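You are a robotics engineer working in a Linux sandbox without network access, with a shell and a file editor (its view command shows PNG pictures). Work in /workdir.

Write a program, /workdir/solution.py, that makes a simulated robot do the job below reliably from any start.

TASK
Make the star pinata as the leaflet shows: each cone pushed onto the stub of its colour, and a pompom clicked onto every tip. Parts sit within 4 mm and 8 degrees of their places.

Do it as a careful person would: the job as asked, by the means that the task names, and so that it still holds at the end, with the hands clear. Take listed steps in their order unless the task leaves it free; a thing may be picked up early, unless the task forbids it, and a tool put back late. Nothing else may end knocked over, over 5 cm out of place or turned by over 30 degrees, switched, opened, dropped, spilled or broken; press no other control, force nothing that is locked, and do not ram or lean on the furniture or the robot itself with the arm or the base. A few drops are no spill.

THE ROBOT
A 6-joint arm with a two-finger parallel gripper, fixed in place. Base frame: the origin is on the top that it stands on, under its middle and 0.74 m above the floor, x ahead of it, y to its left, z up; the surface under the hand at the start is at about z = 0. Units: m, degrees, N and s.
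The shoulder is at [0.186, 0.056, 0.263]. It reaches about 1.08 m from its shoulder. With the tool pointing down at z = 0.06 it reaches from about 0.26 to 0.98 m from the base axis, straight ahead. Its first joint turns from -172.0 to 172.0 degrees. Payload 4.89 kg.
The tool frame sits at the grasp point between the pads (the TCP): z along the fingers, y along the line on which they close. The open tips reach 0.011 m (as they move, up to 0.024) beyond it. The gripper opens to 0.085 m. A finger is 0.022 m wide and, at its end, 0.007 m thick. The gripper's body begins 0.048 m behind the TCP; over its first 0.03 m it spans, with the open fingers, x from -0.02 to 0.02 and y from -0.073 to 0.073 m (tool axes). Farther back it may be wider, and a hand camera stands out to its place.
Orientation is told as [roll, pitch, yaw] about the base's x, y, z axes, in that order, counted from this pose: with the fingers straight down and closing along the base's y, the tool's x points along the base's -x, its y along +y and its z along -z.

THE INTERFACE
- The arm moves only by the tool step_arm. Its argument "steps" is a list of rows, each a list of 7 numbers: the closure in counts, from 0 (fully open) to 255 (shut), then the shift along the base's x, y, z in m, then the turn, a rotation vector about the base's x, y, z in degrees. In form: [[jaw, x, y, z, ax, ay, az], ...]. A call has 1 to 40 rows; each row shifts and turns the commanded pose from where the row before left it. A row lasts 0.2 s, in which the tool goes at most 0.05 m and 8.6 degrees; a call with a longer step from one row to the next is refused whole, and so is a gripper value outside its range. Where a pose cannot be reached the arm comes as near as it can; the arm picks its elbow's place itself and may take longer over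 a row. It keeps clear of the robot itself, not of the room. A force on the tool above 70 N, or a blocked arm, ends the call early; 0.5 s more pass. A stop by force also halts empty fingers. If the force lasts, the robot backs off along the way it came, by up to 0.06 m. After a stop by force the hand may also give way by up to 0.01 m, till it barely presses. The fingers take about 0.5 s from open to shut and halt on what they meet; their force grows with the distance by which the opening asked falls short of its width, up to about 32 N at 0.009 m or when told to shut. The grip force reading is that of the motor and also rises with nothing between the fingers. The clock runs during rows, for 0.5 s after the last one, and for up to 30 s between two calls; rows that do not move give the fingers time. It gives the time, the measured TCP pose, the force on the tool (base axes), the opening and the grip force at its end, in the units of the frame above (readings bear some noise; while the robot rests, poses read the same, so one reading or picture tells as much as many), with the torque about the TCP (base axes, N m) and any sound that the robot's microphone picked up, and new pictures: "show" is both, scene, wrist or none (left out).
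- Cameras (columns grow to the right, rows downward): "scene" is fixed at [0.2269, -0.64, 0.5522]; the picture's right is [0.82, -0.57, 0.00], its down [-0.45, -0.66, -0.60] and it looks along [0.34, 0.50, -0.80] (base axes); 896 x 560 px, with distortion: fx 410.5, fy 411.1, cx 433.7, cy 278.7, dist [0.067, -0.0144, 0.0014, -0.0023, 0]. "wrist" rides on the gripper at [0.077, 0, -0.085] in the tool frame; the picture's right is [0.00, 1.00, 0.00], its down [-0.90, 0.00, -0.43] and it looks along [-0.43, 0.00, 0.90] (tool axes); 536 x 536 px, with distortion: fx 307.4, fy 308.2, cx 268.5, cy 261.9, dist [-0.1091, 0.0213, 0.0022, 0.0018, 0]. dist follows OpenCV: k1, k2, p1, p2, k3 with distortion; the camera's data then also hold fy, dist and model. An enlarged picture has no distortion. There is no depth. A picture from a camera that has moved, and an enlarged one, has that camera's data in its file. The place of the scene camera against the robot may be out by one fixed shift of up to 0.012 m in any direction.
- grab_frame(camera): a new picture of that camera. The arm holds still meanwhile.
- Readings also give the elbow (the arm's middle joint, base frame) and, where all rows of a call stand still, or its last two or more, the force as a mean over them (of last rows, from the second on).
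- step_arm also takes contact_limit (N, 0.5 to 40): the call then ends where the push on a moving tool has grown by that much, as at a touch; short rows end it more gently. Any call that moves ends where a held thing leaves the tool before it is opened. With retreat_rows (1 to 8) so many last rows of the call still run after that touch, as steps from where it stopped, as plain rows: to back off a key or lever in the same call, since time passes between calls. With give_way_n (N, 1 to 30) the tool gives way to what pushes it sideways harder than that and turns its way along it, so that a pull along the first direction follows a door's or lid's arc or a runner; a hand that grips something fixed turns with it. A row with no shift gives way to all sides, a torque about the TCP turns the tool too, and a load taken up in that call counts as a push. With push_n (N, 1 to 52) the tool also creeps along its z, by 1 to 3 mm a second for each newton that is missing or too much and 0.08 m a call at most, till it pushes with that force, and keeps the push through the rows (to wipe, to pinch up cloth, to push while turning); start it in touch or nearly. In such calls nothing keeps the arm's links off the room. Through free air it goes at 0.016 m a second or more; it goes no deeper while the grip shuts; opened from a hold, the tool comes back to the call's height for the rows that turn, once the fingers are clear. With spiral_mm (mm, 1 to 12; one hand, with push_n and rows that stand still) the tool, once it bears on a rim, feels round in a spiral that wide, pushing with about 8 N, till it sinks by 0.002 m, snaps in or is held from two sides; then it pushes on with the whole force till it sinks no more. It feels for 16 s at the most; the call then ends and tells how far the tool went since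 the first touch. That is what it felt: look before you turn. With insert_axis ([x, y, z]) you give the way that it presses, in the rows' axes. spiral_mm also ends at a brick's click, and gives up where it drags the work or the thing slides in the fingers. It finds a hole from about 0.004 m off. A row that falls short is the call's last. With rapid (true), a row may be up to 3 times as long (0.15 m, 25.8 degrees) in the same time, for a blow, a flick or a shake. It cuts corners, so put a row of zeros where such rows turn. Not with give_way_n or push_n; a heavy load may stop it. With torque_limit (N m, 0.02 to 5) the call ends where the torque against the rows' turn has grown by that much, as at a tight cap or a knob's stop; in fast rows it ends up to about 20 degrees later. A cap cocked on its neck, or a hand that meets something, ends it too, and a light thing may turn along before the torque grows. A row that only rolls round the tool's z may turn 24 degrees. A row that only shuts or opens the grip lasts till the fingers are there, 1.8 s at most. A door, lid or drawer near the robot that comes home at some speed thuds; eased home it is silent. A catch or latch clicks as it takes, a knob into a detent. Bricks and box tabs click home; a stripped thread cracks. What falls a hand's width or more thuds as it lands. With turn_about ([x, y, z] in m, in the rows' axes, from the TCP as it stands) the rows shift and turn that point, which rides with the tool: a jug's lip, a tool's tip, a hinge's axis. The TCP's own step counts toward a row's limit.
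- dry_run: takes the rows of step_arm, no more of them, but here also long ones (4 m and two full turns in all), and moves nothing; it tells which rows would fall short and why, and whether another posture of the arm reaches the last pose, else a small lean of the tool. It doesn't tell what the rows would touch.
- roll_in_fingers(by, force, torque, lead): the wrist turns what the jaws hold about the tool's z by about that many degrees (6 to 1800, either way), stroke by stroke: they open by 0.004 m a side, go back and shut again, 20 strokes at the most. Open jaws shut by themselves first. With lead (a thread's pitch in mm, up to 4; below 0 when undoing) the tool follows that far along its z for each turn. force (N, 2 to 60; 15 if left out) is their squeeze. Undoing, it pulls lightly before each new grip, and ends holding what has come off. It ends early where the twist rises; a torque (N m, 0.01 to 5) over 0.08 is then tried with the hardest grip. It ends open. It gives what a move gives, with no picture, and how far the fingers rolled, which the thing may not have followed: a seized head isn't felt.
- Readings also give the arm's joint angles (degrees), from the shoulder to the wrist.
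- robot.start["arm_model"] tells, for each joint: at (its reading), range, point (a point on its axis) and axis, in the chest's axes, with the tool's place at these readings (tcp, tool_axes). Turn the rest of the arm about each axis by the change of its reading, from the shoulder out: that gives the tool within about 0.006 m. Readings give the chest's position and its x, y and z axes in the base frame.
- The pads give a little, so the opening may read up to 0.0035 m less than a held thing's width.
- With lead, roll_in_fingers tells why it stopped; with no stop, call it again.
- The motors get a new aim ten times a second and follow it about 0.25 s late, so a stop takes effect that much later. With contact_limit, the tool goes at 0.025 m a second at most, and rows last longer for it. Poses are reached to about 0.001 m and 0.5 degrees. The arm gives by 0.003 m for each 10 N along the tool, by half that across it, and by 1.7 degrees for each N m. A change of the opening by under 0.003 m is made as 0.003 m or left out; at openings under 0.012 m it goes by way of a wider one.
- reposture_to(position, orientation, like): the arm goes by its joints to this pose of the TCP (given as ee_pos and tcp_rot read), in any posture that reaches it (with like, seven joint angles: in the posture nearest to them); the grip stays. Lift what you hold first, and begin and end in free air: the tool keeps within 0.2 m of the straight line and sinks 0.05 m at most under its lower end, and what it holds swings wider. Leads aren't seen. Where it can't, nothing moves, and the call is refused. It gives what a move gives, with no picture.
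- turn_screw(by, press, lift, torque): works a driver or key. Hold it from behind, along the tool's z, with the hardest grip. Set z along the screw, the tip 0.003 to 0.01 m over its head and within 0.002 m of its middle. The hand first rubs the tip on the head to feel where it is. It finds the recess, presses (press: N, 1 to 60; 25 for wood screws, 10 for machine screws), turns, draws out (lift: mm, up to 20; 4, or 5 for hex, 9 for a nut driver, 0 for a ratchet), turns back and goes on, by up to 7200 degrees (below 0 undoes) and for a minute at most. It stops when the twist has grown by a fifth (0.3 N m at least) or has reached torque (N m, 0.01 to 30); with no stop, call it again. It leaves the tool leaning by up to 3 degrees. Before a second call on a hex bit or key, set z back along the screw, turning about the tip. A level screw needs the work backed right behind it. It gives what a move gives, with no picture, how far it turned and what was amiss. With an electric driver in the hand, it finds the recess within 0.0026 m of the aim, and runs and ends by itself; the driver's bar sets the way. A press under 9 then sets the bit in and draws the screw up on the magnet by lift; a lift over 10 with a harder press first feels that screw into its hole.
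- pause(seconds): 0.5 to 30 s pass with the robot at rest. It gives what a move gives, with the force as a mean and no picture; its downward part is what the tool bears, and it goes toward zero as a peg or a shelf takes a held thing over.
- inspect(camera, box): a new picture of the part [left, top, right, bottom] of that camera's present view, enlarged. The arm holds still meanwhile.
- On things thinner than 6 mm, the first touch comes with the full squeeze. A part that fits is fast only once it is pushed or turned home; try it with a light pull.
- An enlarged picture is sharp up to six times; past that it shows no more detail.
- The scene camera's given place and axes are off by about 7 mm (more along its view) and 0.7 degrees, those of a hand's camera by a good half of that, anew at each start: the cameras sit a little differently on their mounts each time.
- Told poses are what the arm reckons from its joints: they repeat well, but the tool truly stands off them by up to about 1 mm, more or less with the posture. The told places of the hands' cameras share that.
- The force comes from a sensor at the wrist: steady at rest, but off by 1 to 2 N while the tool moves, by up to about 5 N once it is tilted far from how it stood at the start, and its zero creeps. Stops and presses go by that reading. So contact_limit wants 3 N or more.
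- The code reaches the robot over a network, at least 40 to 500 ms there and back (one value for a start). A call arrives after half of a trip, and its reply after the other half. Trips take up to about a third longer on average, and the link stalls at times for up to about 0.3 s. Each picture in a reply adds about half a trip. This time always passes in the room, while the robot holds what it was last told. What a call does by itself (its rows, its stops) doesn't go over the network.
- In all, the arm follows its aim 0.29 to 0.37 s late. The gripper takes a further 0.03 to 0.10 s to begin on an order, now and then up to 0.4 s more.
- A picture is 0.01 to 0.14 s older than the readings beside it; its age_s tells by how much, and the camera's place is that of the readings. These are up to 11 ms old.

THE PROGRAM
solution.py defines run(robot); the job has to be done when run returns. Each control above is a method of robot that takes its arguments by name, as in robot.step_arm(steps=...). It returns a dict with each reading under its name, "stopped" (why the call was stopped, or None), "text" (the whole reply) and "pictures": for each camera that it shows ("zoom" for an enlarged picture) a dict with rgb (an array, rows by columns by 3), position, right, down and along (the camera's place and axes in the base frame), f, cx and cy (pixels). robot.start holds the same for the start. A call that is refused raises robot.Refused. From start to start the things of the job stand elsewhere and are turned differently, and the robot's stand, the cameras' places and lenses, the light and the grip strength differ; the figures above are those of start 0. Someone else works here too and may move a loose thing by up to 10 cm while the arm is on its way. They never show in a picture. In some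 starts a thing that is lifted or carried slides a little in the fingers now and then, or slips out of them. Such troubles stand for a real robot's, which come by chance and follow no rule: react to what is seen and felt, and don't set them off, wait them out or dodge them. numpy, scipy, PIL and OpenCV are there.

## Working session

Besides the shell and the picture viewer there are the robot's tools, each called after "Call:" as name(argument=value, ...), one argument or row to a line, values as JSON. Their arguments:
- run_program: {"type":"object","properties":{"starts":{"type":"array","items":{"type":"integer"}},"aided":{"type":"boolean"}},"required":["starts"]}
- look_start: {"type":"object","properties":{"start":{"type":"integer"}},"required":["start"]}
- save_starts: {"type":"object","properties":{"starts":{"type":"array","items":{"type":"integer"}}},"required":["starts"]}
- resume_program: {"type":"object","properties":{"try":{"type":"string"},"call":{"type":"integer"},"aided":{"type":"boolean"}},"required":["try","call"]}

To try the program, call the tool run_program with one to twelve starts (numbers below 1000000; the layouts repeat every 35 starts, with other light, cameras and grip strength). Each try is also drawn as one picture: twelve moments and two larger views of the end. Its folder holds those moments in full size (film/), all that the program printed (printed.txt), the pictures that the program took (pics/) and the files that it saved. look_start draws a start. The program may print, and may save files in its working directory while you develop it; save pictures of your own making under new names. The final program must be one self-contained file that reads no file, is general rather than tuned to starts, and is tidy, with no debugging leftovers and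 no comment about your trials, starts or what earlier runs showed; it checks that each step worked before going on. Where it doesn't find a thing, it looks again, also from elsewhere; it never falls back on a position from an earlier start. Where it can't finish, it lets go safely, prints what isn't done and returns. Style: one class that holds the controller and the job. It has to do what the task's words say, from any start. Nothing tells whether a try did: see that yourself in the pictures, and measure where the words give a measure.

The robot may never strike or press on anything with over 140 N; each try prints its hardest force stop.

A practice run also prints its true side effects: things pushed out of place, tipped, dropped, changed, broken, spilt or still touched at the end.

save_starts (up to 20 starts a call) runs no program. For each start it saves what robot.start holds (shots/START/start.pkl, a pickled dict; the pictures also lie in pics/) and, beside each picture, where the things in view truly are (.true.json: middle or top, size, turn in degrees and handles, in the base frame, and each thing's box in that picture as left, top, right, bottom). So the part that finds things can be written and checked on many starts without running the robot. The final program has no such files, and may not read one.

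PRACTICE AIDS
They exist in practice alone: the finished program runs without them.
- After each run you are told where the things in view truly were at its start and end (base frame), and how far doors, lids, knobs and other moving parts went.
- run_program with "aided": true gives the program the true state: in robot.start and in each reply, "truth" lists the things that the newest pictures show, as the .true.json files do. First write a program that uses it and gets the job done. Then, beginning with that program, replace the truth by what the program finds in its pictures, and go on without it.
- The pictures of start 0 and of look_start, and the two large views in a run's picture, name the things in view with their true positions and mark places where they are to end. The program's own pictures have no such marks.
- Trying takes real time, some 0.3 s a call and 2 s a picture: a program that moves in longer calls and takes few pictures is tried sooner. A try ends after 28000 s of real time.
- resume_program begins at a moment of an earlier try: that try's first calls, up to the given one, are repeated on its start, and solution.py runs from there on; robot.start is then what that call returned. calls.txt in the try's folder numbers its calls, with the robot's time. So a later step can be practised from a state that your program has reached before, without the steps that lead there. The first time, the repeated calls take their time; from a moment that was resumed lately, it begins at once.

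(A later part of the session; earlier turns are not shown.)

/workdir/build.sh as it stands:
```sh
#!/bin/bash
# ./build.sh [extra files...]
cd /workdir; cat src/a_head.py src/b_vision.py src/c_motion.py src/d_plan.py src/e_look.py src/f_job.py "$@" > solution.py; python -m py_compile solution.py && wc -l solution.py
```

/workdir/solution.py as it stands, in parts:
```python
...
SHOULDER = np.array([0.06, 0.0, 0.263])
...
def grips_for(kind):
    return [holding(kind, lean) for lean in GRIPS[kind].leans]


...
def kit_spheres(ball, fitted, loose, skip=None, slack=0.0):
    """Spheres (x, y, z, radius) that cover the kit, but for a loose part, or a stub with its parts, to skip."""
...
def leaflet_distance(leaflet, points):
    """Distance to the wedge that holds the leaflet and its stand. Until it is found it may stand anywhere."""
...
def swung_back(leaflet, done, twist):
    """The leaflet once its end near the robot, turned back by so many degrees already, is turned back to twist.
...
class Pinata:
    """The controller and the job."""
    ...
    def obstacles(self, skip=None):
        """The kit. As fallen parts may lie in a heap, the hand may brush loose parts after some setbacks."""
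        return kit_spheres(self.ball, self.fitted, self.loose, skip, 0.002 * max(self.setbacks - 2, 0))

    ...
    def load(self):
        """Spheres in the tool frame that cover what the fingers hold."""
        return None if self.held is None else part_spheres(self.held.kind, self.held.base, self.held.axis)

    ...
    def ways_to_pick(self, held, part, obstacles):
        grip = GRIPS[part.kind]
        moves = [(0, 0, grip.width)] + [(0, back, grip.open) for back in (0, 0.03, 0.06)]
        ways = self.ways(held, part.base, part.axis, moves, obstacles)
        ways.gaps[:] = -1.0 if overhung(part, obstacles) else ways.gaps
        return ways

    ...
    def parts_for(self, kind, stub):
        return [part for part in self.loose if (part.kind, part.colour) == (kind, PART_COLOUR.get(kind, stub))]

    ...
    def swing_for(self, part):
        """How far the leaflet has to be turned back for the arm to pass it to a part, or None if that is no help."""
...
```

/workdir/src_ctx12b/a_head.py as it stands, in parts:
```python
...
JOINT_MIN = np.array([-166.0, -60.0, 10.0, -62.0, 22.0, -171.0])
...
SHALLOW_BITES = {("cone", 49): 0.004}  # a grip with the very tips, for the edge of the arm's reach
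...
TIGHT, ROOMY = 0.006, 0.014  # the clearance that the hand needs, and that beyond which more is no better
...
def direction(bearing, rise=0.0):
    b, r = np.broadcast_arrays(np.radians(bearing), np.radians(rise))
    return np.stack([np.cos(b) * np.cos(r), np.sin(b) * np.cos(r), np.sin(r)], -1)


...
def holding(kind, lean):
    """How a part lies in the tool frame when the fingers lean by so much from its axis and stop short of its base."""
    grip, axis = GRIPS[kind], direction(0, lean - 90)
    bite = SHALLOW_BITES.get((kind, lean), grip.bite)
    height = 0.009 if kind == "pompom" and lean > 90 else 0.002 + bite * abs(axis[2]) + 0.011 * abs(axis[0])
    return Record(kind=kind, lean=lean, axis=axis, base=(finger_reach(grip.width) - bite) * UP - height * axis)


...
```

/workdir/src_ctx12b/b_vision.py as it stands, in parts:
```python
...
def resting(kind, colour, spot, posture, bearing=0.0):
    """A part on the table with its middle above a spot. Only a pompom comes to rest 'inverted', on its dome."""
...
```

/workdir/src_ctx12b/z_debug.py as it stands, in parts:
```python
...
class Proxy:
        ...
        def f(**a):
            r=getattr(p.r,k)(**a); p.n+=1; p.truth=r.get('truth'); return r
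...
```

Call:
run_program(
  starts=[129,130,131,132,133,134,135,136,137,138,139,147],
  aided=false,
)

```text
start 129: the program ran to its end; ended at 1526 s after 1082 calls; force stops 0; side effects: none; picture: runs/065_start129/film.png
truly, at the start (base frame, m): pinata ball middle [0.451, -0.552, 0.092], turned 52.0 degrees; red cone middle [0.423, -0.39, 0.05], turned 121.0 degrees; yellow cone middle [0.277, -0.696, 0.05], turned -179.0 degrees; blue cone middle [0.304, -0.622, 0.05], turned 92.0 degrees; orange cone middle [0.277, -0.776, 0.05], turned -12.0 degrees; green cone middle [0.231, -0.63, 0.05], turned 160.0 degrees; purple cone middle [0.191, -0.747, 0.05], turned -9.0 degrees; pink cone middle [0.268, -0.392, 0.05], turned -110.0 degrees; gold rosette middle [0.444, -0.713, 0.005], turned -180.0 degrees; white pompom middle [0.335, -0.775, 0.013], turned -112.0 degrees; white pompom middle [0.242, -0.881, 0.013], turned 99.0 degrees; white pompom middle [0.34, -0.827, 0.013], turned 103.0 degrees; white pompom middle [0.241, -0.288, 0.013], turned -11.0 degrees; white pompom middle [0.508, -0.377, 0.013], turned -106.0 degrees; white pompom middle [0.32, -0.308, 0.013], turned -81.0 degrees; white pompom middle [0.373, -0.062, 0.013], turned 175.0 degrees
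truly, at the end (base frame, m): pinata ball middle [0.435, -0.536, 0.092], turned 33.0 degrees; red cone middle [0.524, -0.479, 0.117], turned -57.0 degrees; yellow cone middle [0.43, -0.431, 0.117], turned 171.0 degrees; blue cone middle [0.341, -0.487, 0.116], turned 66.0 degrees; orange cone middle [0.346, -0.592, 0.117], turned -42.0 degrees; green cone middle [0.441, -0.641, 0.117], turned -13.0 degrees; purple cone middle [0.528, -0.585, 0.117], turned 63.0 degrees; pink cone middle [0.435, -0.536, 0.213], turned -90.0 degrees; gold rosette middle [0.434, -0.536, 0.159], turned 180.0 degrees; white pompom middle [0.296, -0.463, 0.122], turned 60.0 degrees; white pompom middle [0.428, -0.379, 0.123], turned 1.0 degrees; white pompom middle [0.302, -0.619, 0.124], turned -60.0 degrees; white pompom middle [0.567, -0.451, 0.123], turned -153.0 degrees; white pompom middle [0.444, -0.692, 0.124], turned 2.0 degrees; white pompom middle [0.573, -0.609, 0.124], turned 63.0 degrees; white pompom middle [0.435, -0.536, 0.264], turned -165.0 degrees
fitted 15 clicked 7 setbacks 0 pics 179 cpu 78

start 130: the program ran to its end; ended at 703 s after 468 calls; force stops 0; side effects: none; picture: runs/065_start130/film.png
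truly, at the start (base frame, m): pinata ball middle [0.557, -0.142, 0.092], turned -55.0 degrees; red cone middle [0.276, -0.063, 0.05], turned 112.0 degrees; yellow cone middle [0.767, -0.262, 0.05], turned 71.0 degrees; blue cone middle [0.393, -0.015, 0.05], turned -35.0 degrees; orange cone middle [1.036, -0.431, 0.05], turned -124.0 degrees; green cone middle [0.305, 0.198, 0.05], turned 179.0 degrees; purple cone middle [0.692, -0.354, 0.05], turned 52.0 degrees; pink cone middle [0.341, -0.19, 0.05], turned -162.0 degrees; gold rosette middle [0.963, -0.239, 0.005], turned -168.0 degrees; white pompom middle [0.837, -0.517, 0.013], turned 141.0 degrees; white pompom middle [0.878, -0.281, 0.013], turned 61.0 degrees; white pompom middle [0.887, -0.366, 0.013], turned 65.0 degrees; white pompom middle [0.475, 0.076, 0.013], turned -46.0 degrees; white pompom middle [0.429, -0.085, 0.013], turned -114.0 degrees; white pompom middle [0.641, -0.038, 0.013], turned 94.0 degrees; white pompom middle [0.42, 0.173, 0.013], turned -59.0 degrees
truly, at the end (base frame, m): pinata ball middle [0.578, -0.123, 0.092], turned -35.0 degrees; red cone middle [0.664, -0.182, 0.117], turned -143.0 degrees; yellow cone middle [0.673, -0.077, 0.117], turned -84.0 degrees; blue cone middle [0.586, -0.019, 0.119], turned 173.0 degrees; orange cone middle [1.036, -0.431, 0.05], turned -124.0 degrees; green cone middle [0.482, -0.168, 0.117], turned 128.0 degrees; purple cone middle [0.571, -0.228, 0.117], turned 176.0 degrees; pink cone middle [0.341, -0.19, 0.05], turned -162.0 degrees; gold rosette middle [0.963, -0.239, 0.005], turned -168.0 degrees; white pompom middle [0.837, -0.517, 0.013], turned 141.0 degrees; white pompom middle [0.878, -0.281, 0.013], turned 61.0 degrees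; white pompom middle [0.887, -0.366, 0.013], turned 65.0 degrees; white pompom middle [0.475, 0.076, 0.013], turned -46.0 degrees; white pompom middle [0.429, -0.085, 0.013], turned -114.0 degrees; white pompom middle [0.641, -0.038, 0.013], turned 94.0 degrees; white pompom middle [0.42, 0.173, 0.013], turned -59.0 degrees
Not finished, as no cone can be reached. Not done: cone on orange, rosette on pink, cone on pink, pompom on pink, pompom on green, pompom on purple, pompom on red, pompom on yellow, pompom on blue, pompom on orange.
fitted 5 clicked 0 setbacks 12 pics 101 cpu 61

start 131: the program ran to its end; ended at 1744 s after 1184 calls; force stops 0; side effects: none; picture: runs/065_start131/film.png
truly, at the start (base frame, m): pinata ball middle [0.512, -0.437, 0.092], turned 72.0 degrees; red cone middle [0.7, -0.206, 0.05], turned -66.0 degrees; yellow cone middle [0.491, -0.265, 0.05], turned -2.0 degrees; blue cone middle [0.791, -0.48, 0.05], turned -111.0 degrees; orange cone middle [0.272, -0.369, 0.05], turned 88.0 degrees; green cone middle [0.65, -0.315, 0.05], turned -48.0 degrees; purple cone middle [0.286, -0.238, 0.05], turned -13.0 degrees; pink cone middle [0.693, -0.487, 0.05], turned 5.0 degrees; gold rosette middle [0.357, -0.345, 0.005], turned 163.0 degrees; white pompom middle [0.261, -0.308, 0.013], turned 1.0 degrees; white pompom middle [0.173, -0.366, 0.013], turned -55.0 degrees; white pompom middle [0.198, -0.458, 0.013], turned -88.0 degrees; white pompom middle [0.728, -0.367, 0.013], turned 55.0 degrees; white pompom middle [0.597, -0.249, 0.013], turned 21.0 degrees; white pompom middle [0.778, -0.311, 0.013], turned 29.0 degrees; white pompom middle [0.909, -0.203, 0.013], turned -140.0 degrees
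truly, at the end (base frame, m): pinata ball middle [0.531, -0.418, 0.092], turned 110.0 degrees; red cone middle [0.497, -0.318, 0.117], turned 19.0 degrees; yellow cone middle [0.428, -0.398, 0.117], turned -92.0 degrees; blue cone middle [0.463, -0.498, 0.117], turned -170.0 degrees; orange cone middle [0.565, -0.517, 0.117], turned -144.0 degrees; green cone middle [0.635, -0.437, 0.117], turned 80.0 degrees; purple cone middle [0.6, -0.338, 0.117], turned 155.0 degrees; pink cone middle [0.531, -0.418, 0.213], turned -6.0 degrees; gold rosette middle [0.531, -0.418, 0.159], turned -7.0 degrees; white pompom middle [0.685, -0.446, 0.123], turned -96.0 degrees; white pompom middle [0.582, -0.566, 0.124], turned -163.0 degrees; white pompom middle [0.635, -0.3, 0.123], turned 144.0 degrees; white pompom middle [0.531, -0.418, 0.264], turned 44.0 degrees; white pompom middle [0.481, -0.269, 0.123], turned -148.0 degrees; white pompom middle [0.377, -0.389, 0.125], turned -91.0 degrees; white pompom middle [0.431, -0.538, 0.124], turned -25.0 degrees
fitted 15 clicked 7 setbacks 2 pics 196 cpu 89

start 132: the program ran to its end; ended at 1554 s after 997 calls; force stops 0; side effects: none; picture: runs/065_start132/film.png
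truly, at the start (base frame, m): pinata ball middle [0.473, -0.537, 0.092], turned -63.0 degrees; red cone middle [0.244, -0.308, 0.05], turned 166.0 degrees; yellow cone middle [0.278, -0.483, 0.05], turned -3.0 degrees; blue cone middle [0.339, -0.186, 0.05], turned -86.0 degrees; orange cone middle [0.484, -0.808, 0.05], turned 114.0 degrees; green cone middle [0.358, 0.005, 0.05], turned 11.0 degrees; purple cone middle [0.306, -0.553, 0.05], turned -65.0 degrees; pink cone middle [0.484, -0.177, 0.05], turned -126.0 degrees; gold rosette middle [0.318, -0.787, 0.005], turned -149.0 degrees; white pompom middle [0.223, -0.854, 0.013], turned -118.0 degrees; white pompom middle [0.367, -0.882, 0.013], turned 111.0 degrees; white pompom middle [0.255, -0.662, 0.013], turned 99.0 degrees; white pompom middle [0.523, -0.317, 0.013], turned -21.0 degrees; white pompom middle [0.379, -0.375, 0.013], turned -75.0 degrees; white pompom middle [0.264, -0.094, 0.013], turned 174.0 degrees; white pompom middle [0.279, -0.408, 0.013], turned -77.0 degrees
truly, at the end (base frame, m): pinata ball middle [0.468, -0.504, 0.092], turned -78.0 degrees; red cone middle [0.489, -0.607, 0.117], turned -154.0 degrees; yellow cone middle [0.568, -0.536, 0.117], turned -109.0 degrees; blue cone middle [0.546, -0.433, 0.117], turned 143.0 degrees; orange cone middle [0.446, -0.401, 0.117], turned -168.0 degrees; green cone middle [0.368, -0.47, 0.117], turned -90.0 degrees; purple cone middle [0.389, -0.574, 0.117], turned 98.0 degrees; pink cone middle [0.468, -0.504, 0.213], turned 165.0 degrees; gold rosette middle [0.468, -0.504, 0.159], turned -127.0 degrees; white pompom middle [0.32, -0.452, 0.124], turned -115.0 degrees; white pompom middle [0.583, -0.398, 0.123], turned -48.0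 degrees; white pompom middle [0.435, -0.351, 0.124], turned 26.0 degrees; white pompom middle [0.35, -0.607, 0.125], turned -55.0 degrees; white pompom middle [0.468, -0.504, 0.264], turned -75.0 degrees; white pompom middle [0.617, -0.552, 0.124], turned 67.0 degrees; white pompom middle [0.498, -0.658, 0.124], turned 11.0 degrees
fitted 15 clicked 7 setbacks 0 pics 167 cpu 71

start 133: the program ran to its end; ended at 1956 s after 1077 calls; force stops 0; side effects: none; picture: runs/065_start133/film.png
truly, at the start (base frame, m): pinata ball middle [0.566, -0.288, 0.092], turned 36.0 degrees; red cone middle [0.694, -0.531, 0.05], turned -107.0 degrees; yellow cone middle [0.253, -0.547, 0.05], turned 76.0 degrees; blue cone middle [0.876, -0.314, 0.05], turned -111.0 degrees; orange cone middle [0.21, -0.32, 0.05], turned -106.0 degrees; green cone middle [0.761, -0.213, 0.05], turned 64.0 degrees; purple cone middle [0.161, -0.471, 0.05], turned -92.0 degrees; pink cone middle [0.721, -0.413, 0.05], turned -169.0 degrees; gold rosette middle [0.36, -0.282, 0.005], turned -103.0 degrees; white pompom middle [0.409, -0.424, 0.013], turned 113.0 degrees; white pompom middle [0.278, -0.341, 0.013], turned -144.0 degrees; white pompom middle [0.567, -0.542, 0.013], turned 108.0 degrees; white pompom middle [0.521, -0.515, 0.013], turned -74.0 degrees; white pompom middle [0.834, -0.497, 0.013], turned 74.0 degrees; white pompom middle [1.022, -0.371, 0.013], turned -111.0 degrees; white pompom middle [0.887, -0.252, 0.013], turned 49.0 degrees
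truly, at the end (base frame, m): pinata ball middle [0.569, -0.288, 0.092], turned 57.0 degrees; red cone middle [0.626, -0.2, 0.117], turned -45.0 degrees; yellow cone middle [0.521, -0.195, 0.117], turned 20.0 degrees; blue cone middle [0.463, -0.282, 0.117], turned -3.0 degrees; orange cone middle [0.51, -0.376, 0.117], turned 115.0 degrees; green cone middle [0.617, -0.382, 0.117], turned 85.0 degrees; purple cone middle [0.674, -0.294, 0.117], turned -102.0 degrees; pink cone middle [0.568, -0.288, 0.213], turned -169.0 degrees; gold rosette middle [0.568, -0.288, 0.159], turned -82.0 degrees; white pompom middle [0.641, -0.427, 0.124], turned 28.0 degrees; white pompom middle [0.725, -0.297, 0.124], turned 84.0 degrees; white pompom middle [0.412, -0.279, 0.123], turned 87.0 degrees; white pompom middle [0.497, -0.149, 0.125], turned 0.0 degrees; white pompom middle [0.568, -0.288, 0.264], turned 71.0 degrees; white pompom middle [0.655, -0.157, 0.123], turned 145.0 degrees; white pompom middle [0.482, -0.418, 0.125], turned -25.0 degrees
fitted 15 clicked 7 setbacks 1 pics 183 cpu 82

start 134: the program ran to its end; ended at 1427 s after 1023 calls; force stops 0; side effects: none; picture: runs/065_start134/film.png
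truly, at the start (base frame, m): pinata ball middle [0.329, -0.52, 0.092], turned 94.0 degrees; red cone middle [0.542, -0.284, 0.05], turned -171.0 degrees; yellow cone middle [0.525, -0.572, 0.05], turned 148.0 degrees; blue cone middle [0.289, -0.35, 0.05], turned -148.0 degrees; orange cone middle [0.445, -0.67, 0.05], turned 101.0 degrees; green cone middle [0.265, -0.226, 0.05], turned -130.0 degrees; purple cone middle [0.213, -0.488, 0.05], turned 78.0 degrees; pink cone middle [0.344, -0.03, 0.05], turned -166.0 degrees; gold rosette middle [0.208, -0.665, 0.005], turned 179.0 degrees; white pompom middle [0.343, -0.795, 0.013], turned -96.0 degrees; white pompom middle [0.504, -0.475, 0.013], turned 31.0 degrees; white pompom middle [0.358, -0.686, 0.013], turned 63.0 degrees; white pompom middle [0.452, -0.144, 0.013], turned -165.0 degrees; white pompom middle [0.325, -0.249, 0.013], turned -77.0 degrees; white pompom middle [0.281, -0.005, 0.013], turned -67.0 degrees; white pompom middle [0.459, 0.104, 0.013], turned 93.0 degrees
truly, at the end (base frame, m): pinata ball middle [0.343, -0.503, 0.092], turned 124.0 degrees; red cone middle [0.283, -0.416, 0.117], turned 77.0 degrees; yellow cone middle [0.237, -0.511, 0.117], turned 98.0 degrees; blue cone middle [0.296, -0.597, 0.117], turned 170.0 degrees; orange cone middle [0.402, -0.59, 0.117], turned -146.0 degrees; green cone middle [0.448, -0.496, 0.117], turned 90.0 degrees; purple cone middle [0.389, -0.408, 0.117], turned 63.0 degrees; pink cone middle [0.342, -0.503, 0.213], turned -145.0 degrees; gold rosette middle [0.342, -0.503, 0.159], turned -161.0 degrees; white pompom middle [0.431, -0.632, 0.124], turned 42.0 degrees; white pompom middle [0.253, -0.375, 0.124], turned 26.0 degrees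; white pompom middle [0.499, -0.494, 0.124], turned 58.0 degrees; white pompom middle [0.342, -0.503, 0.264], turned 166.0 degrees; white pompom middle [0.272, -0.643, 0.123], turned -26.0 degrees; white pompom middle [0.411, -0.362, 0.123], turned -54.0 degrees; white pompom middle [0.186, -0.514, 0.123], turned -61.0 degrees
fitted 15 clicked 7 setbacks 0 pics 176 cpu 134

start 135: the program ran to its end; ended at 1883 s after 1207 calls; force stops 0; side effects: none; picture: runs/065_start135/film.png
truly, at the start (base frame, m): pinata ball middle [0.443, -0.367, 0.092], turned 165.0 degrees; red cone middle [0.543, -0.223, 0.05], turned -79.0 degrees; yellow cone middle [0.203, -0.178, 0.05], turned -80.0 degrees; blue cone middle [0.901, -0.524, 0.05], turned -106.0 degrees; orange cone middle [0.308, -0.432, 0.05], turned 6.0 degrees; green cone middle [0.721, -0.327, 0.05], turned 104.0 degrees; purple cone middle [0.234, -0.354, 0.05], turned -63.0 degrees; pink cone middle [0.612, -0.37, 0.05], turned -136.0 degrees; gold rosette middle [0.19, -0.515, 0.005], turned -170.0 degrees; white pompom middle [0.468, -0.49, 0.013], turned -34.0 degrees; white pompom middle [0.166, -0.348, 0.013], turned -153.0 degrees; white pompom middle [0.383, -0.539, 0.013], turned 175.0 degrees; white pompom middle [0.852, -0.381, 0.013], turned -178.0 degrees; white pompom middle [0.627, -0.478, 0.013], turned -57.0 degrees; white pompom middle [0.705, -0.396, 0.013], turned 48.0 degrees; white pompom middle [0.965, -0.504, 0.013], turned -50.0 degrees
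truly, at the end (base frame, m): pinata ball middle [0.417, -0.374, 0.092], turned 162.0 degrees; red cone middle [0.317, -0.341, 0.117], turned -119.0 degrees; yellow cone middle [0.34, -0.446, 0.117], turned -47.0 degrees; blue cone middle [0.438, -0.478, 0.117], turned -179.0 degrees; orange cone middle [0.517, -0.407, 0.117], turned -103.0 degrees; green cone middle [0.495, -0.304, 0.117], turned -59.0 degrees; purple cone middle [0.394, -0.272, 0.117], turned 16.0 degrees; pink cone middle [0.417, -0.375, 0.213], turned -44.0 degrees; gold rosette middle [0.417, -0.375, 0.159], turned -141.0 degrees; white pompom middle [0.268, -0.325, 0.124], turned -106.0 degrees; white pompom middle [0.448, -0.528, 0.124], turned 11.0 degrees; white pompom middle [0.534, -0.27, 0.124], turned 126.0 degrees; white pompom middle [0.304, -0.482, 0.125], turned 133.0 degrees; white pompom middle [0.417, -0.375, 0.264], turned -65.0 degrees; white pompom middle [0.383, -0.222, 0.124], turned 121.0 degrees; white pompom middle [0.566, -0.423, 0.124], turned 100.0 degrees
fitted 15 clicked 7 setbacks 4 pics 213 cpu 132

start 136: the program ran to its end; ended at 1500 s after 1053 calls; force stops 0; side effects: none; picture: runs/065_start136/film.png
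truly, at the start (base frame, m): pinata ball middle [0.454, -0.274, 0.092], turned -163.0 degrees; red cone middle [0.961, -0.411, 0.05], turned 30.0 degrees; yellow cone middle [0.308, -0.338, 0.05], turned 160.0 degrees; blue cone middle [0.824, -0.391, 0.05], turned -149.0 degrees; orange cone middle [0.068, -0.452, 0.05], turned -163.0 degrees; green cone middle [0.806, -0.47, 0.05], turned 76.0 degrees; purple cone middle [0.488, -0.461, 0.05], turned 64.0 degrees; pink cone middle [0.604, -0.387, 0.05], turned -59.0 degrees; gold rosette middle [0.156, -0.245, 0.005], turned -174.0 degrees; white pompom middle [0.198, -0.413, 0.013], turned -92.0 degrees; white pompom middle [0.06, -0.363, 0.013], turned -145.0 degrees; white pompom middle [0.277, -0.404, 0.013], turned -152.0 degrees; white pompom middle [0.664, -0.46, 0.013], turned 35.0 degrees; white pompom middle [0.425, -0.545, 0.013], turned 129.0 degrees; white pompom middle [0.849, -0.548, 0.013], turned -103.0 degrees; white pompom middle [0.596, -0.449, 0.013], turned -7.0 degrees
truly, at the end (base frame, m): pinata ball middle [0.48, -0.35, 0.092], turned 178.0 degrees; red cone middle [0.375, -0.346, 0.117], turned -143.0 degrees; yellow cone middle [0.424, -0.44, 0.117], turned -32.0 degrees; blue cone middle [0.53, -0.444, 0.117], turned 118.0 degrees; orange cone middle [0.585, -0.354, 0.117], turned 87.0 degrees; green cone middle [0.537, -0.262, 0.117], turned -42.0 degrees; purple cone middle [0.432, -0.257, 0.117], turned 32.0 degrees; pink cone middle [0.48, -0.351, 0.213], turned -103.0 degrees; gold rosette middle [0.481, -0.351, 0.159], turned -130.0 degrees; white pompom middle [0.553, -0.489, 0.123], turned 34.0 degrees; white pompom middle [0.637, -0.355, 0.124], turned 83.0 degrees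; white pompom middle [0.397, -0.483, 0.123], turned -35.0 degrees; white pompom middle [0.324, -0.343, 0.124], turned 89.0 degrees; white pompom middle [0.48, -0.351, 0.264], turned 135.0 degrees; white pompom middle [0.565, -0.219, 0.125], turned -37.0 degrees; white pompom middle [0.409, -0.211, 0.124], turned 27.0 degrees
fitted 15 clicked 7 setbacks 1 pics 179 cpu 113

start 137: the program ran to its end; ended at 1690 s after 1091 calls; force stops 0; side effects: none; picture: runs/065_start137/film.png
truly, at the start (base frame, m): pinata ball middle [0.333, -0.355, 0.092], turned -165.0 degrees; red cone middle [0.664, -0.472, 0.05], turned -147.0 degrees; yellow cone middle [0.469, -0.184, 0.05], turned -89.0 degrees; blue cone middle [0.604, -0.133, 0.05], turned 175.0 degrees; orange cone middle [0.468, -0.326, 0.05], turned -106.0 degrees; green cone middle [0.907, -0.128, 0.05], turned 104.0 degrees; purple cone middle [0.549, -0.319, 0.05], turned 132.0 degrees; pink cone middle [0.775, -0.237, 0.05], turned -16.0 degrees; gold rosette middle [0.269, -0.145, 0.005], turned -164.0 degrees; white pompom middle [0.133, -0.418, 0.013], turned -81.0 degrees; white pompom middle [0.526, -0.476, 0.013], turned 154.0 degrees; white pompom middle [0.462, -0.429, 0.013], turned 47.0 degrees; white pompom middle [0.597, -0.247, 0.013], turned -103.0 degrees; white pompom middle [0.84, -0.467, 0.013], turned 110.0 degrees; white pompom middle [0.682, -0.222, 0.013], turned -123.0 degrees; white pompom middle [0.858, -0.406, 0.013], turned -107.0 degrees
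truly, at the end (base frame, m): pinata ball middle [0.326, -0.375, 0.092], turned 175.0 degrees; red cone middle [0.221, -0.365, 0.117], turned -91.0 degrees; yellow cone middle [0.266, -0.462, 0.117], turned -23.0 degrees; blue cone middle [0.371, -0.47, 0.117], turned 24.0 degrees; orange cone middle [0.43, -0.384, 0.117], turned 67.0 degrees; green cone middle [0.385, -0.288, 0.117], turned 130.0 degrees; purple cone middle [0.28, -0.28, 0.117], turned 36.0 degrees; pink cone middle [0.326, -0.375, 0.213], turned -32.0 degrees; gold rosette middle [0.326, -0.375, 0.159], turned -170.0 degrees; white pompom middle [0.257, -0.234, 0.124], turned 24.0 degrees; white pompom middle [0.326, -0.375, 0.264], turned 147.0 degrees; white pompom middle [0.482, -0.388, 0.124], turned -91.0 degrees; white pompom middle [0.413, -0.245, 0.123], turned 164.0 degrees; white pompom middle [0.394, -0.516, 0.125], turned 53.0 degrees; white pompom middle [0.17, -0.36, 0.124], turned -103.0 degrees; white pompom middle [0.237, -0.505, 0.124], turned 153.0 degrees
fitted 15 clicked 7 setbacks 1 pics 177 cpu 74

start 138: the program ran to its end; ended at 1624 s after 1086 calls; force stops 0; side effects: none; picture: runs/065_start138/film.png
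truly, at the start (base frame, m): pinata ball middle [0.502, -0.273, 0.092], turned -102.0 degrees; red cone middle [0.734, -0.297, 0.05], turned -154.0 degrees; yellow cone middle [0.379, -0.328, 0.05], turned -7.0 degrees; blue cone middle [0.876, -0.252, 0.05], turned -83.0 degrees; orange cone middle [0.261, -0.531, 0.05], turned 99.0 degrees; green cone middle [0.964, -0.489, 0.05], turned -60.0 degrees; purple cone middle [0.35, -0.248, 0.05], turned -166.0 degrees; pink cone middle [0.631, -0.463, 0.05], turned -61.0 degrees; gold rosette middle [0.415, -0.462, 0.005], turned 61.0 degrees; white pompom middle [0.348, -0.554, 0.013], turned -27.0 degrees; white pompom middle [0.13, -0.455, 0.013], turned -35.0 degrees; white pompom middle [0.218, -0.469, 0.013], turned -164.0 degrees; white pompom middle [0.537, -0.547, 0.013], turned 53.0 degrees; white pompom middle [0.791, -0.442, 0.013], turned -23.0 degrees; white pompom middle [0.814, -0.302, 0.013], turned -120.0 degrees; white pompom middle [0.855, -0.476, 0.013], turned -37.0 degrees
truly, at the end (base frame, m): pinata ball middle [0.538, -0.33, 0.092], turned -122.0 degrees; red cone middle [0.482, -0.419, 0.117], turned -28.0 degrees; yellow cone middle [0.587, -0.423, 0.117], turned -19.0 degrees; blue cone middle [0.643, -0.332, 0.117], turned -98.0 degrees; orange cone middle [0.593, -0.241, 0.117], turned 141.0 degrees; green cone middle [0.489, -0.237, 0.117], turned 29.0 degrees; purple cone middle [0.433, -0.326, 0.117], turned -71.0 degrees; pink cone middle [0.538, -0.33, 0.213], turned -49.0 degrees; gold rosette middle [0.538, -0.33, 0.159], turned 83.0 degrees; white pompom middle [0.694, -0.334, 0.124], turned -87.0 degrees; white pompom middle [0.381, -0.324, 0.124], turned 84.0 degrees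; white pompom middle [0.538, -0.33, 0.264], turned -123.0 degrees; white pompom middle [0.611, -0.468, 0.124], turned 21.0 degrees; white pompom middle [0.455, -0.463, 0.123], turned 151.0 degrees; white pompom middle [0.465, -0.191, 0.124], turned -141.0 degrees; white pompom middle [0.621, -0.197, 0.124], turned -18.0 degrees
fitted 15 clicked 7 setbacks 0 pics 182 cpu 114

start 139: the program ran to its end; ended at 1484 s after 1052 calls; force stops 0; side effects: none; picture: runs/065_start139/film.png
truly, at the start (base frame, m): pinata ball middle [0.59, -0.382, 0.092], turned -125.0 degrees; red cone middle [0.66, -0.137, 0.05], turned 81.0 degrees; yellow cone middle [0.04, -0.314, 0.05], turned -47.0 degrees; blue cone middle [0.838, -0.023, 0.05], turned 156.0 degrees; orange cone middle [0.281, -0.296, 0.05], turned -35.0 degrees; green cone middle [0.822, -0.264, 0.05], turned -8.0 degrees; purple cone middle [0.516, -0.216, 0.05], turned 61.0 degrees; pink cone middle [0.805, -0.47, 0.05], turned 161.0 degrees; gold rosette middle [0.43, -0.451, 0.005], turned -108.0 degrees; white pompom middle [0.186, -0.291, 0.013], turned -46.0 degrees; white pompom middle [0.449, -0.259, 0.013], turned 169.0 degrees; white pompom middle [0.279, -0.461, 0.013], turned -174.0 degrees; white pompom middle [0.813, -0.325, 0.013], turned -15.0 degrees; white pompom middle [0.735, -0.295, 0.013], turned 117.0 degrees; white pompom middle [0.687, -0.194, 0.013], turned 20.0 degrees; white pompom middle [1.009, -0.336, 0.013], turned -99.0 degrees
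truly, at the end (base frame, m): pinata ball middle [0.585, -0.368, 0.092], turned -125.0 degrees; red cone middle [0.525, -0.455, 0.117], turned 140.0 degrees; yellow cone middle [0.629, -0.464, 0.117], turned -178.0 degrees; blue cone middle [0.69, -0.379, 0.117], turned 81.0 degrees; orange cone middle [0.646, -0.283, 0.117], turned 145.0 degrees; green cone middle [0.54, -0.273, 0.117], turned -151.0 degrees; purple cone middle [0.48, -0.358, 0.117], turned 39.0 degrees; pink cone middle [0.585, -0.369, 0.213], turned 162.0 degrees; gold rosette middle [0.585, -0.369, 0.159], turned -96.0 degrees; white pompom middle [0.65, -0.511, 0.124], turned -154.0 degrees; white pompom middle [0.517, -0.227, 0.124], turned -149.0 degrees; white pompom middle [0.741, -0.384, 0.124], turned 95.0 degrees; white pompom middle [0.677, -0.242, 0.124], turned 144.0 degrees; white pompom middle [0.585, -0.369, 0.264], turned 109.0 degrees; white pompom middle [0.496, -0.497, 0.124], turned -20.0 degrees; white pompom middle [0.429, -0.352, 0.124], turned 79.0 degrees
fitted 15 clicked 7 setbacks 0 pics 174 cpu 70

start 147: the program ran to its end; ended at 2002 s after 1378 calls; force stops 0; side effects: none; picture: runs/065_start147/film.png
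truly, at the start (base frame, m): pinata ball middle [0.644, -0.414, 0.092], turned -173.0 degrees; red cone middle [0.874, -0.407, 0.05], turned 58.0 degrees; yellow cone middle [0.5, -0.3, 0.05], turned -96.0 degrees; blue cone middle [1.011, -0.299, 0.05], turned 137.0 degrees; orange cone middle [0.444, -0.386, 0.05], turned 40.0 degrees; green cone middle [0.971, -0.383, 0.05], turned 23.0 degrees; purple cone middle [0.362, -0.261, 0.05], turned -22.0 degrees; pink cone middle [0.792, -0.392, 0.05], turned 78.0 degrees; gold rosette middle [0.254, -0.525, 0.005], turned -141.0 degrees; white pompom middle [0.264, -0.254, 0.013], turned -126.0 degrees; white pompom middle [0.335, -0.454, 0.013], turned 105.0 degrees; white pompom middle [0.107, -0.308, 0.013], turned 2.0 degrees; white pompom middle [0.761, -0.286, 0.013], turned -64.0 degrees; white pompom middle [0.808, -0.494, 0.013], turned 60.0 degrees; white pompom middle [0.99, -0.479, 0.013], turned -31.0 degrees; white pompom middle [0.839, -0.223, 0.013], turned 51.0 degrees
truly, at the end (base frame, m): pinata ball middle [0.57, -0.369, 0.092], turned 178.0 degrees; red cone middle [0.465, -0.367, 0.117], turned -106.0 degrees; yellow cone middle [0.515, -0.459, 0.117], turned -35.0 degrees; blue cone middle [0.621, -0.462, 0.117], turned -140.0 degrees; orange cone middle [0.675, -0.372, 0.117], turned -74.0 degrees; green cone middle [0.626, -0.279, 0.117], turned 144.0 degrees; purple cone middle [0.521, -0.276, 0.117], turned 17.0 degrees; pink cone middle [0.571, -0.369, 0.213], turned 111.0 degrees; gold rosette middle [0.571, -0.369, 0.159], turned -108.0 degrees; white pompom middle [0.652, -0.236, 0.123], turned -62.0 degrees; white pompom middle [0.498, -0.23, 0.124], turned 37.0 degrees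; white pompom middle [0.489, -0.503, 0.123], turned 148.0 degrees; white pompom middle [0.571, -0.369, 0.264], turned -71.0 degrees; white pompom middle [0.414, -0.367, 0.124], turned 111.0 degrees; white pompom middle [0.646, -0.507, 0.123], turned 31.0 degrees; white pompom middle [0.727, -0.374, 0.124], turned 71.0 degrees
fitted 15 clicked 7 setbacks 7 pics 241 cpu 123
```

```bash
cd /workdir; for d in runs/065_*; do [ $d = runs/065_start130 ] || grep -HE "SETBACK|PROUD|STRUCK|thud|crack" $d/log.txt | sed 's/runs.065_start//; s/.log.txt//' | cut -c1-70; done; grep -E "leaflet|calibrate|pick \(|shift_ball|SETBACK|set_down|CUT" runs/065_start130/log.txt | cut -c1-130 | head -30; ls runs/065_start130/s*.pkl | tr '\n' ' ' | sed 's/runs.065_start130.//g'; ls -d runs/*_start{25,60,95}
```

```text
131:[665] SETBACK the rosette is not where it was ['advance:2014', 'fe
131:[1122] SETBACK the pompom has slipped from the fingers ['send:1001
132:[1144] heard snap, thud
133:[1382] SETBACK the pompom has not clicked ['advance:2099', 'advanc
135:[136] SETBACK there is no spot to set the cone down ['<genexpr>:19
135:[189] SETBACK the pompom is not where it was ['free:1915', 'reloca
135:[354] SETBACK there is no spot to set the cone down ['<genexpr>:19
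135:[454] SETBACK there is no spot to set the cone down ['<genexpr>:19
136:[1232] SETBACK the pompom is not where it was ['advance:2014', 'fe
137:[1227] SETBACK the pompom does not go on ['advance:2014', 'fetch:1
138:[1606] PROUD yellow
139:[1470] PROUD red
147:[244] SETBACK there is no spot to set the pompom down ['free:1915'
147:[248] SETBACK the pompom has slipped from the fingers ['send:1001'
147:[498] SETBACK there is no spot to set the cone down ['<genexpr>:19
147:[1236] SETBACK no pompom can be reached ['advance:2099', 'advance:
147:[1565] SETBACK no pompom can be reached ['advance:2099', 'advance:
147:[1845] SETBACK the pompom has slipped from the fingers ['send:1001
147:[1886] SETBACK the pompom does not lie in the fingers as it should
[13]   leaflet [1, 2, 3] [554.6, -381.8] 132.2 share 0.63 d 0.407
[40]   leaflet [4, 5, 6, 7, 8] [556.8, -379.4] 132.7 share 0.45 d 0.408
[40]   leaflet [4, 5, 6, 7, 8] [556.8, -379.4] 132.7 share 0.45 d 0.408
[51]   leaflet [9, 10] [557.9, -391.9] 132.0 share 0.71 d 0.416
[51] find_room -> ('leaflet', array([ 0.558, -0.392]), 132, 15, [])
[98] calibrate -> ([-0.2, 1.6, 1.6], array([ 0.21, -0.18,  0.01]))
[108] shift_ball (True, [557.6, -142.9], 305, 'to', [557.6, -122.9], 325, 17.8)
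[145] pick ('cone', 'green', 'upright', [305.2, 198.0], 52, ('green',))
[223] pick ('cone', 'red', 'upright', [276.9, -64.1], 52, ('red',))
[304] pick ('cone', 'purple', 'upright', [692.4, -354.4], 34, ('purple',))
[389] pick ('cone', 'yellow', 'upright', [768.3, -262.9], 52, ('yellow',))
[473] pick ('cone', 'blue', 'upright', [393.3, -15.0], 52, ('blue',))
[553] SETBACK no cone can be reached ['advance:2099', 'advance:2014', 'fetch:1980', 'choose:1365']
[559] SETBACK no cone can be reached ['advance:2099', 'advance:2014', 'fetch:1980', 'choose:1365']
[564] SETBACK no cone can be reached ['advance:2099', 'advance:2014', 'fetch:1980', 'choose:1365']
[574] SETBACK no cone can be reached ['advance:2099', 'advance:2014', 'fetch:1980', 'choose:1365']
[586] SETBACK no cone can be reached ['advance:2099', 'advance:2014', 'fetch:1980', 'choose:1365']
[598] shift_ball (True, [557.9, -122.6], 325, 'to', [577.9, -122.6], 325, 17.8)
[629] SETBACK no cone can be reached ['advance:2099', 'advance:2014', 'fetch:1980', 'choose:1365']
[640] SETBACK no cone can be reached ['advance:2099', 'advance:2014', 'fetch:1980', 'choose:1365']
[652] SETBACK no cone can be reached ['advance:2099', 'advance:2014', 'fetch:1980', 'choose:1365']
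[664] SETBACK no cone can be reached ['advance:2099', 'advance:2014', 'fetch:1980', 'choose:1365']
[678] SETBACK no cone can be reached ['advance:2099', 'advance:2014', 'fetch:1980', 'choose:1365']
[689] SETBACK no cone can be reached ['advance:2099', 'advance:2014', 'fetch:1980', 'choose:1365']
[702] SETBACK no cone can be reached ['advance:2099', 'advance:2014', 'fetch:1980', 'choose:1365']
s0000.pkl s0082.pkl s0135.pkl s0191.pkl s0248.pkl s0305.pkl s0359.pkl s0364.pkl s0369.pkl s0374.pkl s0382.pkl s0390.pkl s0412.pkl s0420.pkl s0428.pkl s0436.pkl s0444.pkl s0452.pkl s0460.pkl runs/030_start25
runs/031_start25
runs/053_start95ls: cannot access 'runs/*_start60': No such file or directory
```

```bash
cd /workdir; ./build.sh >/dev/null; cat > tmp/st.py <<'E'
exec(open('/workdir/solution.py').read()); exec(open('/workdir/tmp/dev.py').read())
def state(run,n):
    d=pickle.load(open(f'/workdir/runs/{run}/s{n:04d}.pkl','rb')); p=Pinata.__new__(Pinata); vars(p).update(d); return p
def table(p,part,obs=None):
    obs=p.obstacles(part) if obs is None else obs
    return {h.lean:(round(1e3*p.ways_to_pick(h,part,obs).gaps.max(),1)) for h in grips_for(part.kind)}
E
cat > tmp/q.py <<'E'
exec(open('/workdir/tmp/st.py').read())
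p=state('065_start130',359); part=p.parts_for('cone','orange')[0]; print(part.spot,part.posture,part.score,part.range,np.linalg.norm(part.base[:2]-SHOULDER[:2]),p.leaflet)
print('all',table(p,part)); nothing=kit_spheres(None,set(),[]); print('nothing',table(p,part,nothing)); print('swing',p.swing_for(part))
L0=p.leaflet
for tw in (3.5,7,10.5,14,17.5,21):
    p.leaflet=swung_back(L0,0,tw); kit=p.obstacles()[1:]; print(tw,{k:v for k,v in table(p,part,nothing).items() if v>-900},'kit gap',(leaflet_distance(p.leaflet,kit[:,:3])-kit[:,3]).min().round(3))
p.leaflet=Record(foot=np.array([0,5.,0]),bearing=0); print('no leaflet',table(p,part,nothing))
E
python tmp/q.py; grep -E "leaflet|pick \('cone', 'orange|shift_ball|SETBACK|set_down" runs/053_start95/log.txt | cut -c1-130 | head -16
```

```text
[ 1.0398 -0.431 ] upright 0.8307329317269077 0.6750908891444527 1.0704119164090156 namespace(foot=array([ 0.5579, -0.3919,  0.    ]), bearing=np.float64(132.01514509558916), share=0.7099697885196374)
all {52: np.float64(-1000.0), 59: np.float64(-1000.0), 43: np.float64(-1000.0), 34: np.float64(-1000.0), 49: np.float64(-1000.0), 72: np.float64(-1000.0), 86: np.float64(-1000.0), 102: np.float64(-1000.0), 118: np.float64(-1000.0), 134: np.float64(-1000.0), -86: np.float64(-1000.0), -102: np.float64(-1000.0)}
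nothing {52: np.float64(-1000.0), 59: np.float64(-1000.0), 43: np.float64(-1000.0), 34: np.float64(-1000.0), 49: np.float64(-1000.0), 72: np.float64(-1000.0), 86: np.float64(-1000.0), 102: np.float64(-1000.0), 118: np.float64(-1000.0), 134: np.float64(-1000.0), -86: np.float64(-1000.0), -102: np.float64(-1000.0)}
swing None
3.5 {} kit gap 0.062
7 {} kit gap 0.073
10.5 {} kit gap 0.074
14 {} kit gap 0.076
17.5 {} kit gap 0.08
21 {} kit gap 0.085
no leaflet {52: np.float64(-1000.0), 59: np.float64(-1000.0), 43: np.float64(-1000.0), 34: np.float64(-1000.0), 49: np.float64(-1000.0), 72: np.float64(-1000.0), 86: np.float64(-1000.0), 102: np.float64(-1000.0), 118: np.float64(-1000.0), 134: np.float64(-1000.0), -86: np.float64(-1000.0), -102: np.float64(-1000.0)}
[13]   leaflet [1, 2, 3] [552.5, -379.6] 132.3 share 0.76 d 0.404
[58]   leaflet [4, 5, 6, 7, 8, 9, 10] [557.6, -381.7] 131.9 share 0.57 d 0.408
[58]   leaflet [4, 5, 6, 7, 8, 9, 10] [557.6, -381.7] 131.9 share 0.57 d 0.408
[69]   leaflet [11, 12] [557.3, -384.5] 132.2 share 0.64 d 0.411
[69] find_room -> ('leaflet', array([ 0.557, -0.384]), 132, 15, [])
[124] shift_ball (True, [556.2, -142.1], 305, 'to', [576.2, -142.1], 305, 17.8)
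[152] shift_ball (True, [576.9, -142.4], 305, 'to', [576.9, -122.4], 325, 17.8)
[605] pick ('cone', 'orange', 'upright', [1035.2, -430.1], 49, ('orange',))
[1292] SETBACK the fingers have missed the pompom ['advance:1987', 'fetch:1954', 'g:2079', 'pick:1629']
```

```bash
cd /workdir; cat > tmp/q.py <<'E'
exec(open('/workdir/tmp/st.py').read())
p=state('065_start130',359); nothing=kit_spheres(None,set(),[]); p.leaflet=Record(foot=np.array([0,5.,0]),bearing=0)
def reach(h,kind='cone'):
    lo,hi=0.9,1.15
    for _ in range(10):
        m=(lo+hi)/2; part=resting(kind,'red',SHOULDER+m*direction(-24),'upright')
        if p.ways_to_pick(h,part,nothing).gaps.max()>=TIGHT: lo=m
        else: hi=m
    return round(lo*1e3,1)
for q3 in (10,6,3):
    JOINT_MIN[2]=q3
    for bite in (0.0105,0.004,0.002):
        out=[]
        for lean in (43,46,49,52,55,58):
            SHALLOW_BITES.clear(); SHALLOW_BITES[('cone',lean)]=bite; out.append(reach(holding('cone',lean)))
        print(q3,bite,out)
    print(' pompom',[reach(holding('pompom',l),'pompom') for l in (42,52,60)],'rosette',[reach(holding('rosette',l),'rosette') for l in (0,12,24)])
far=sorted([(round(np.hypot(t['centre'][0]-.06,t['centre'][1]),3),k,t['name']) for k in range(35) for t in (L[k] if isinstance(L[k],list) else L[k]['things'])])[::-1]
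for kind in ('cone','pompom','rosette'): print([f for f in far if kind in f[2]][:4])
E
python tmp/q.py 2>&1 | sed 's/np.float64//g'; grep -A12 "pick ('cone', 'orange" runs/053_start95/log.txt | cut -c1-150 | head -8
```

```text
10 0.0105 [1060.4, 1064.1, 1067.0, 1065.3, 1065.8, 1056.2]
10 0.004 [1064.8, 1068.9, 1071.9, 1070.4, 1070.9, 1061.4]
10 0.002 [1066.3, 1070.2, 1073.3, 1071.9, 1072.6, 1062.8]
 pompom [1063.3, 1070.2, 1046.2] rosette [921.2, 974.7, 1018.2]
6 0.0105 [1062.4, 1066.3, 1068.9, 1067.5, 1068.0, 1058.4]
6 0.004 [1066.7, 1070.9, 1073.8, 1072.4, 1073.1, 1063.3]
6 0.002 [1068.2, 1072.4, 1075.3, 1073.8, 1074.6, 1064.8]
 pompom [1065.3, 1072.1, 1048.2] rosette [923.2, 976.7, 1020.1]
3 0.0105 [1063.3, 1067.0, 1069.7, 1068.2, 1068.7, 1059.2]
3 0.004 [1067.7, 1071.6, 1074.6, 1073.1, 1073.8, 1064.1]
3 0.002 [1068.9, 1073.1, 1076.0, 1074.6, 1075.3, 1065.5]
 pompom [1066.0, 1073.1, 1049.2] rosette [924.2, 977.4, 1020.8]
[((1.067), 25, 'orange cone'), ((1.055), 18, 'orange cone'), ((1.044), 3, 'yellow cone'), ((1.043), 10, 'pink cone')]
[((1.046), 7, 'white pompom'), ((1.036), 30, 'white pompom'), ((1.031), 28, 'white pompom'), ((1.007), 34, 'white pompom')]
[((0.985), 15, 'gold rosette'), ((0.934), 25, 'gold rosette'), ((0.881), 14, 'gold rosette'), ((0.879), 11, 'gold rosette')]
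[605] pick ('cone', 'orange', 'upright', [1035.2, -430.1], 49, ('orange',))
[610]   refit 73 [0.9, -0.0] share 0.96 upright 0
[616] pick -> (0.04, 10.3)
[616] fit ('cone', 'orange')
[617]   fit_piece orange [74] shift [-0.3, 0.7, 0.3] tilt 0.8 share 0.99
[630]   fit_piece orange [75, 76] shift [1.0, 1.3, 0.2] tilt 0.2 share 0.88
[631]   fit_piece orange [77] shift [0.5, 1.6, -1.2] tilt 0.2 share 0.84
[670]   slide 20.4/20.0 True end(h,v) [-0.2, 0.2] 18(-0.0,-0.2):1.0(-0.8,-0.1) 19(-0.8,0.1):0.7(-0.4,-1.1) 23(-0.1,0.1):-0.5(-0.7,-0.7) 24(-0.2,0.2):2
```

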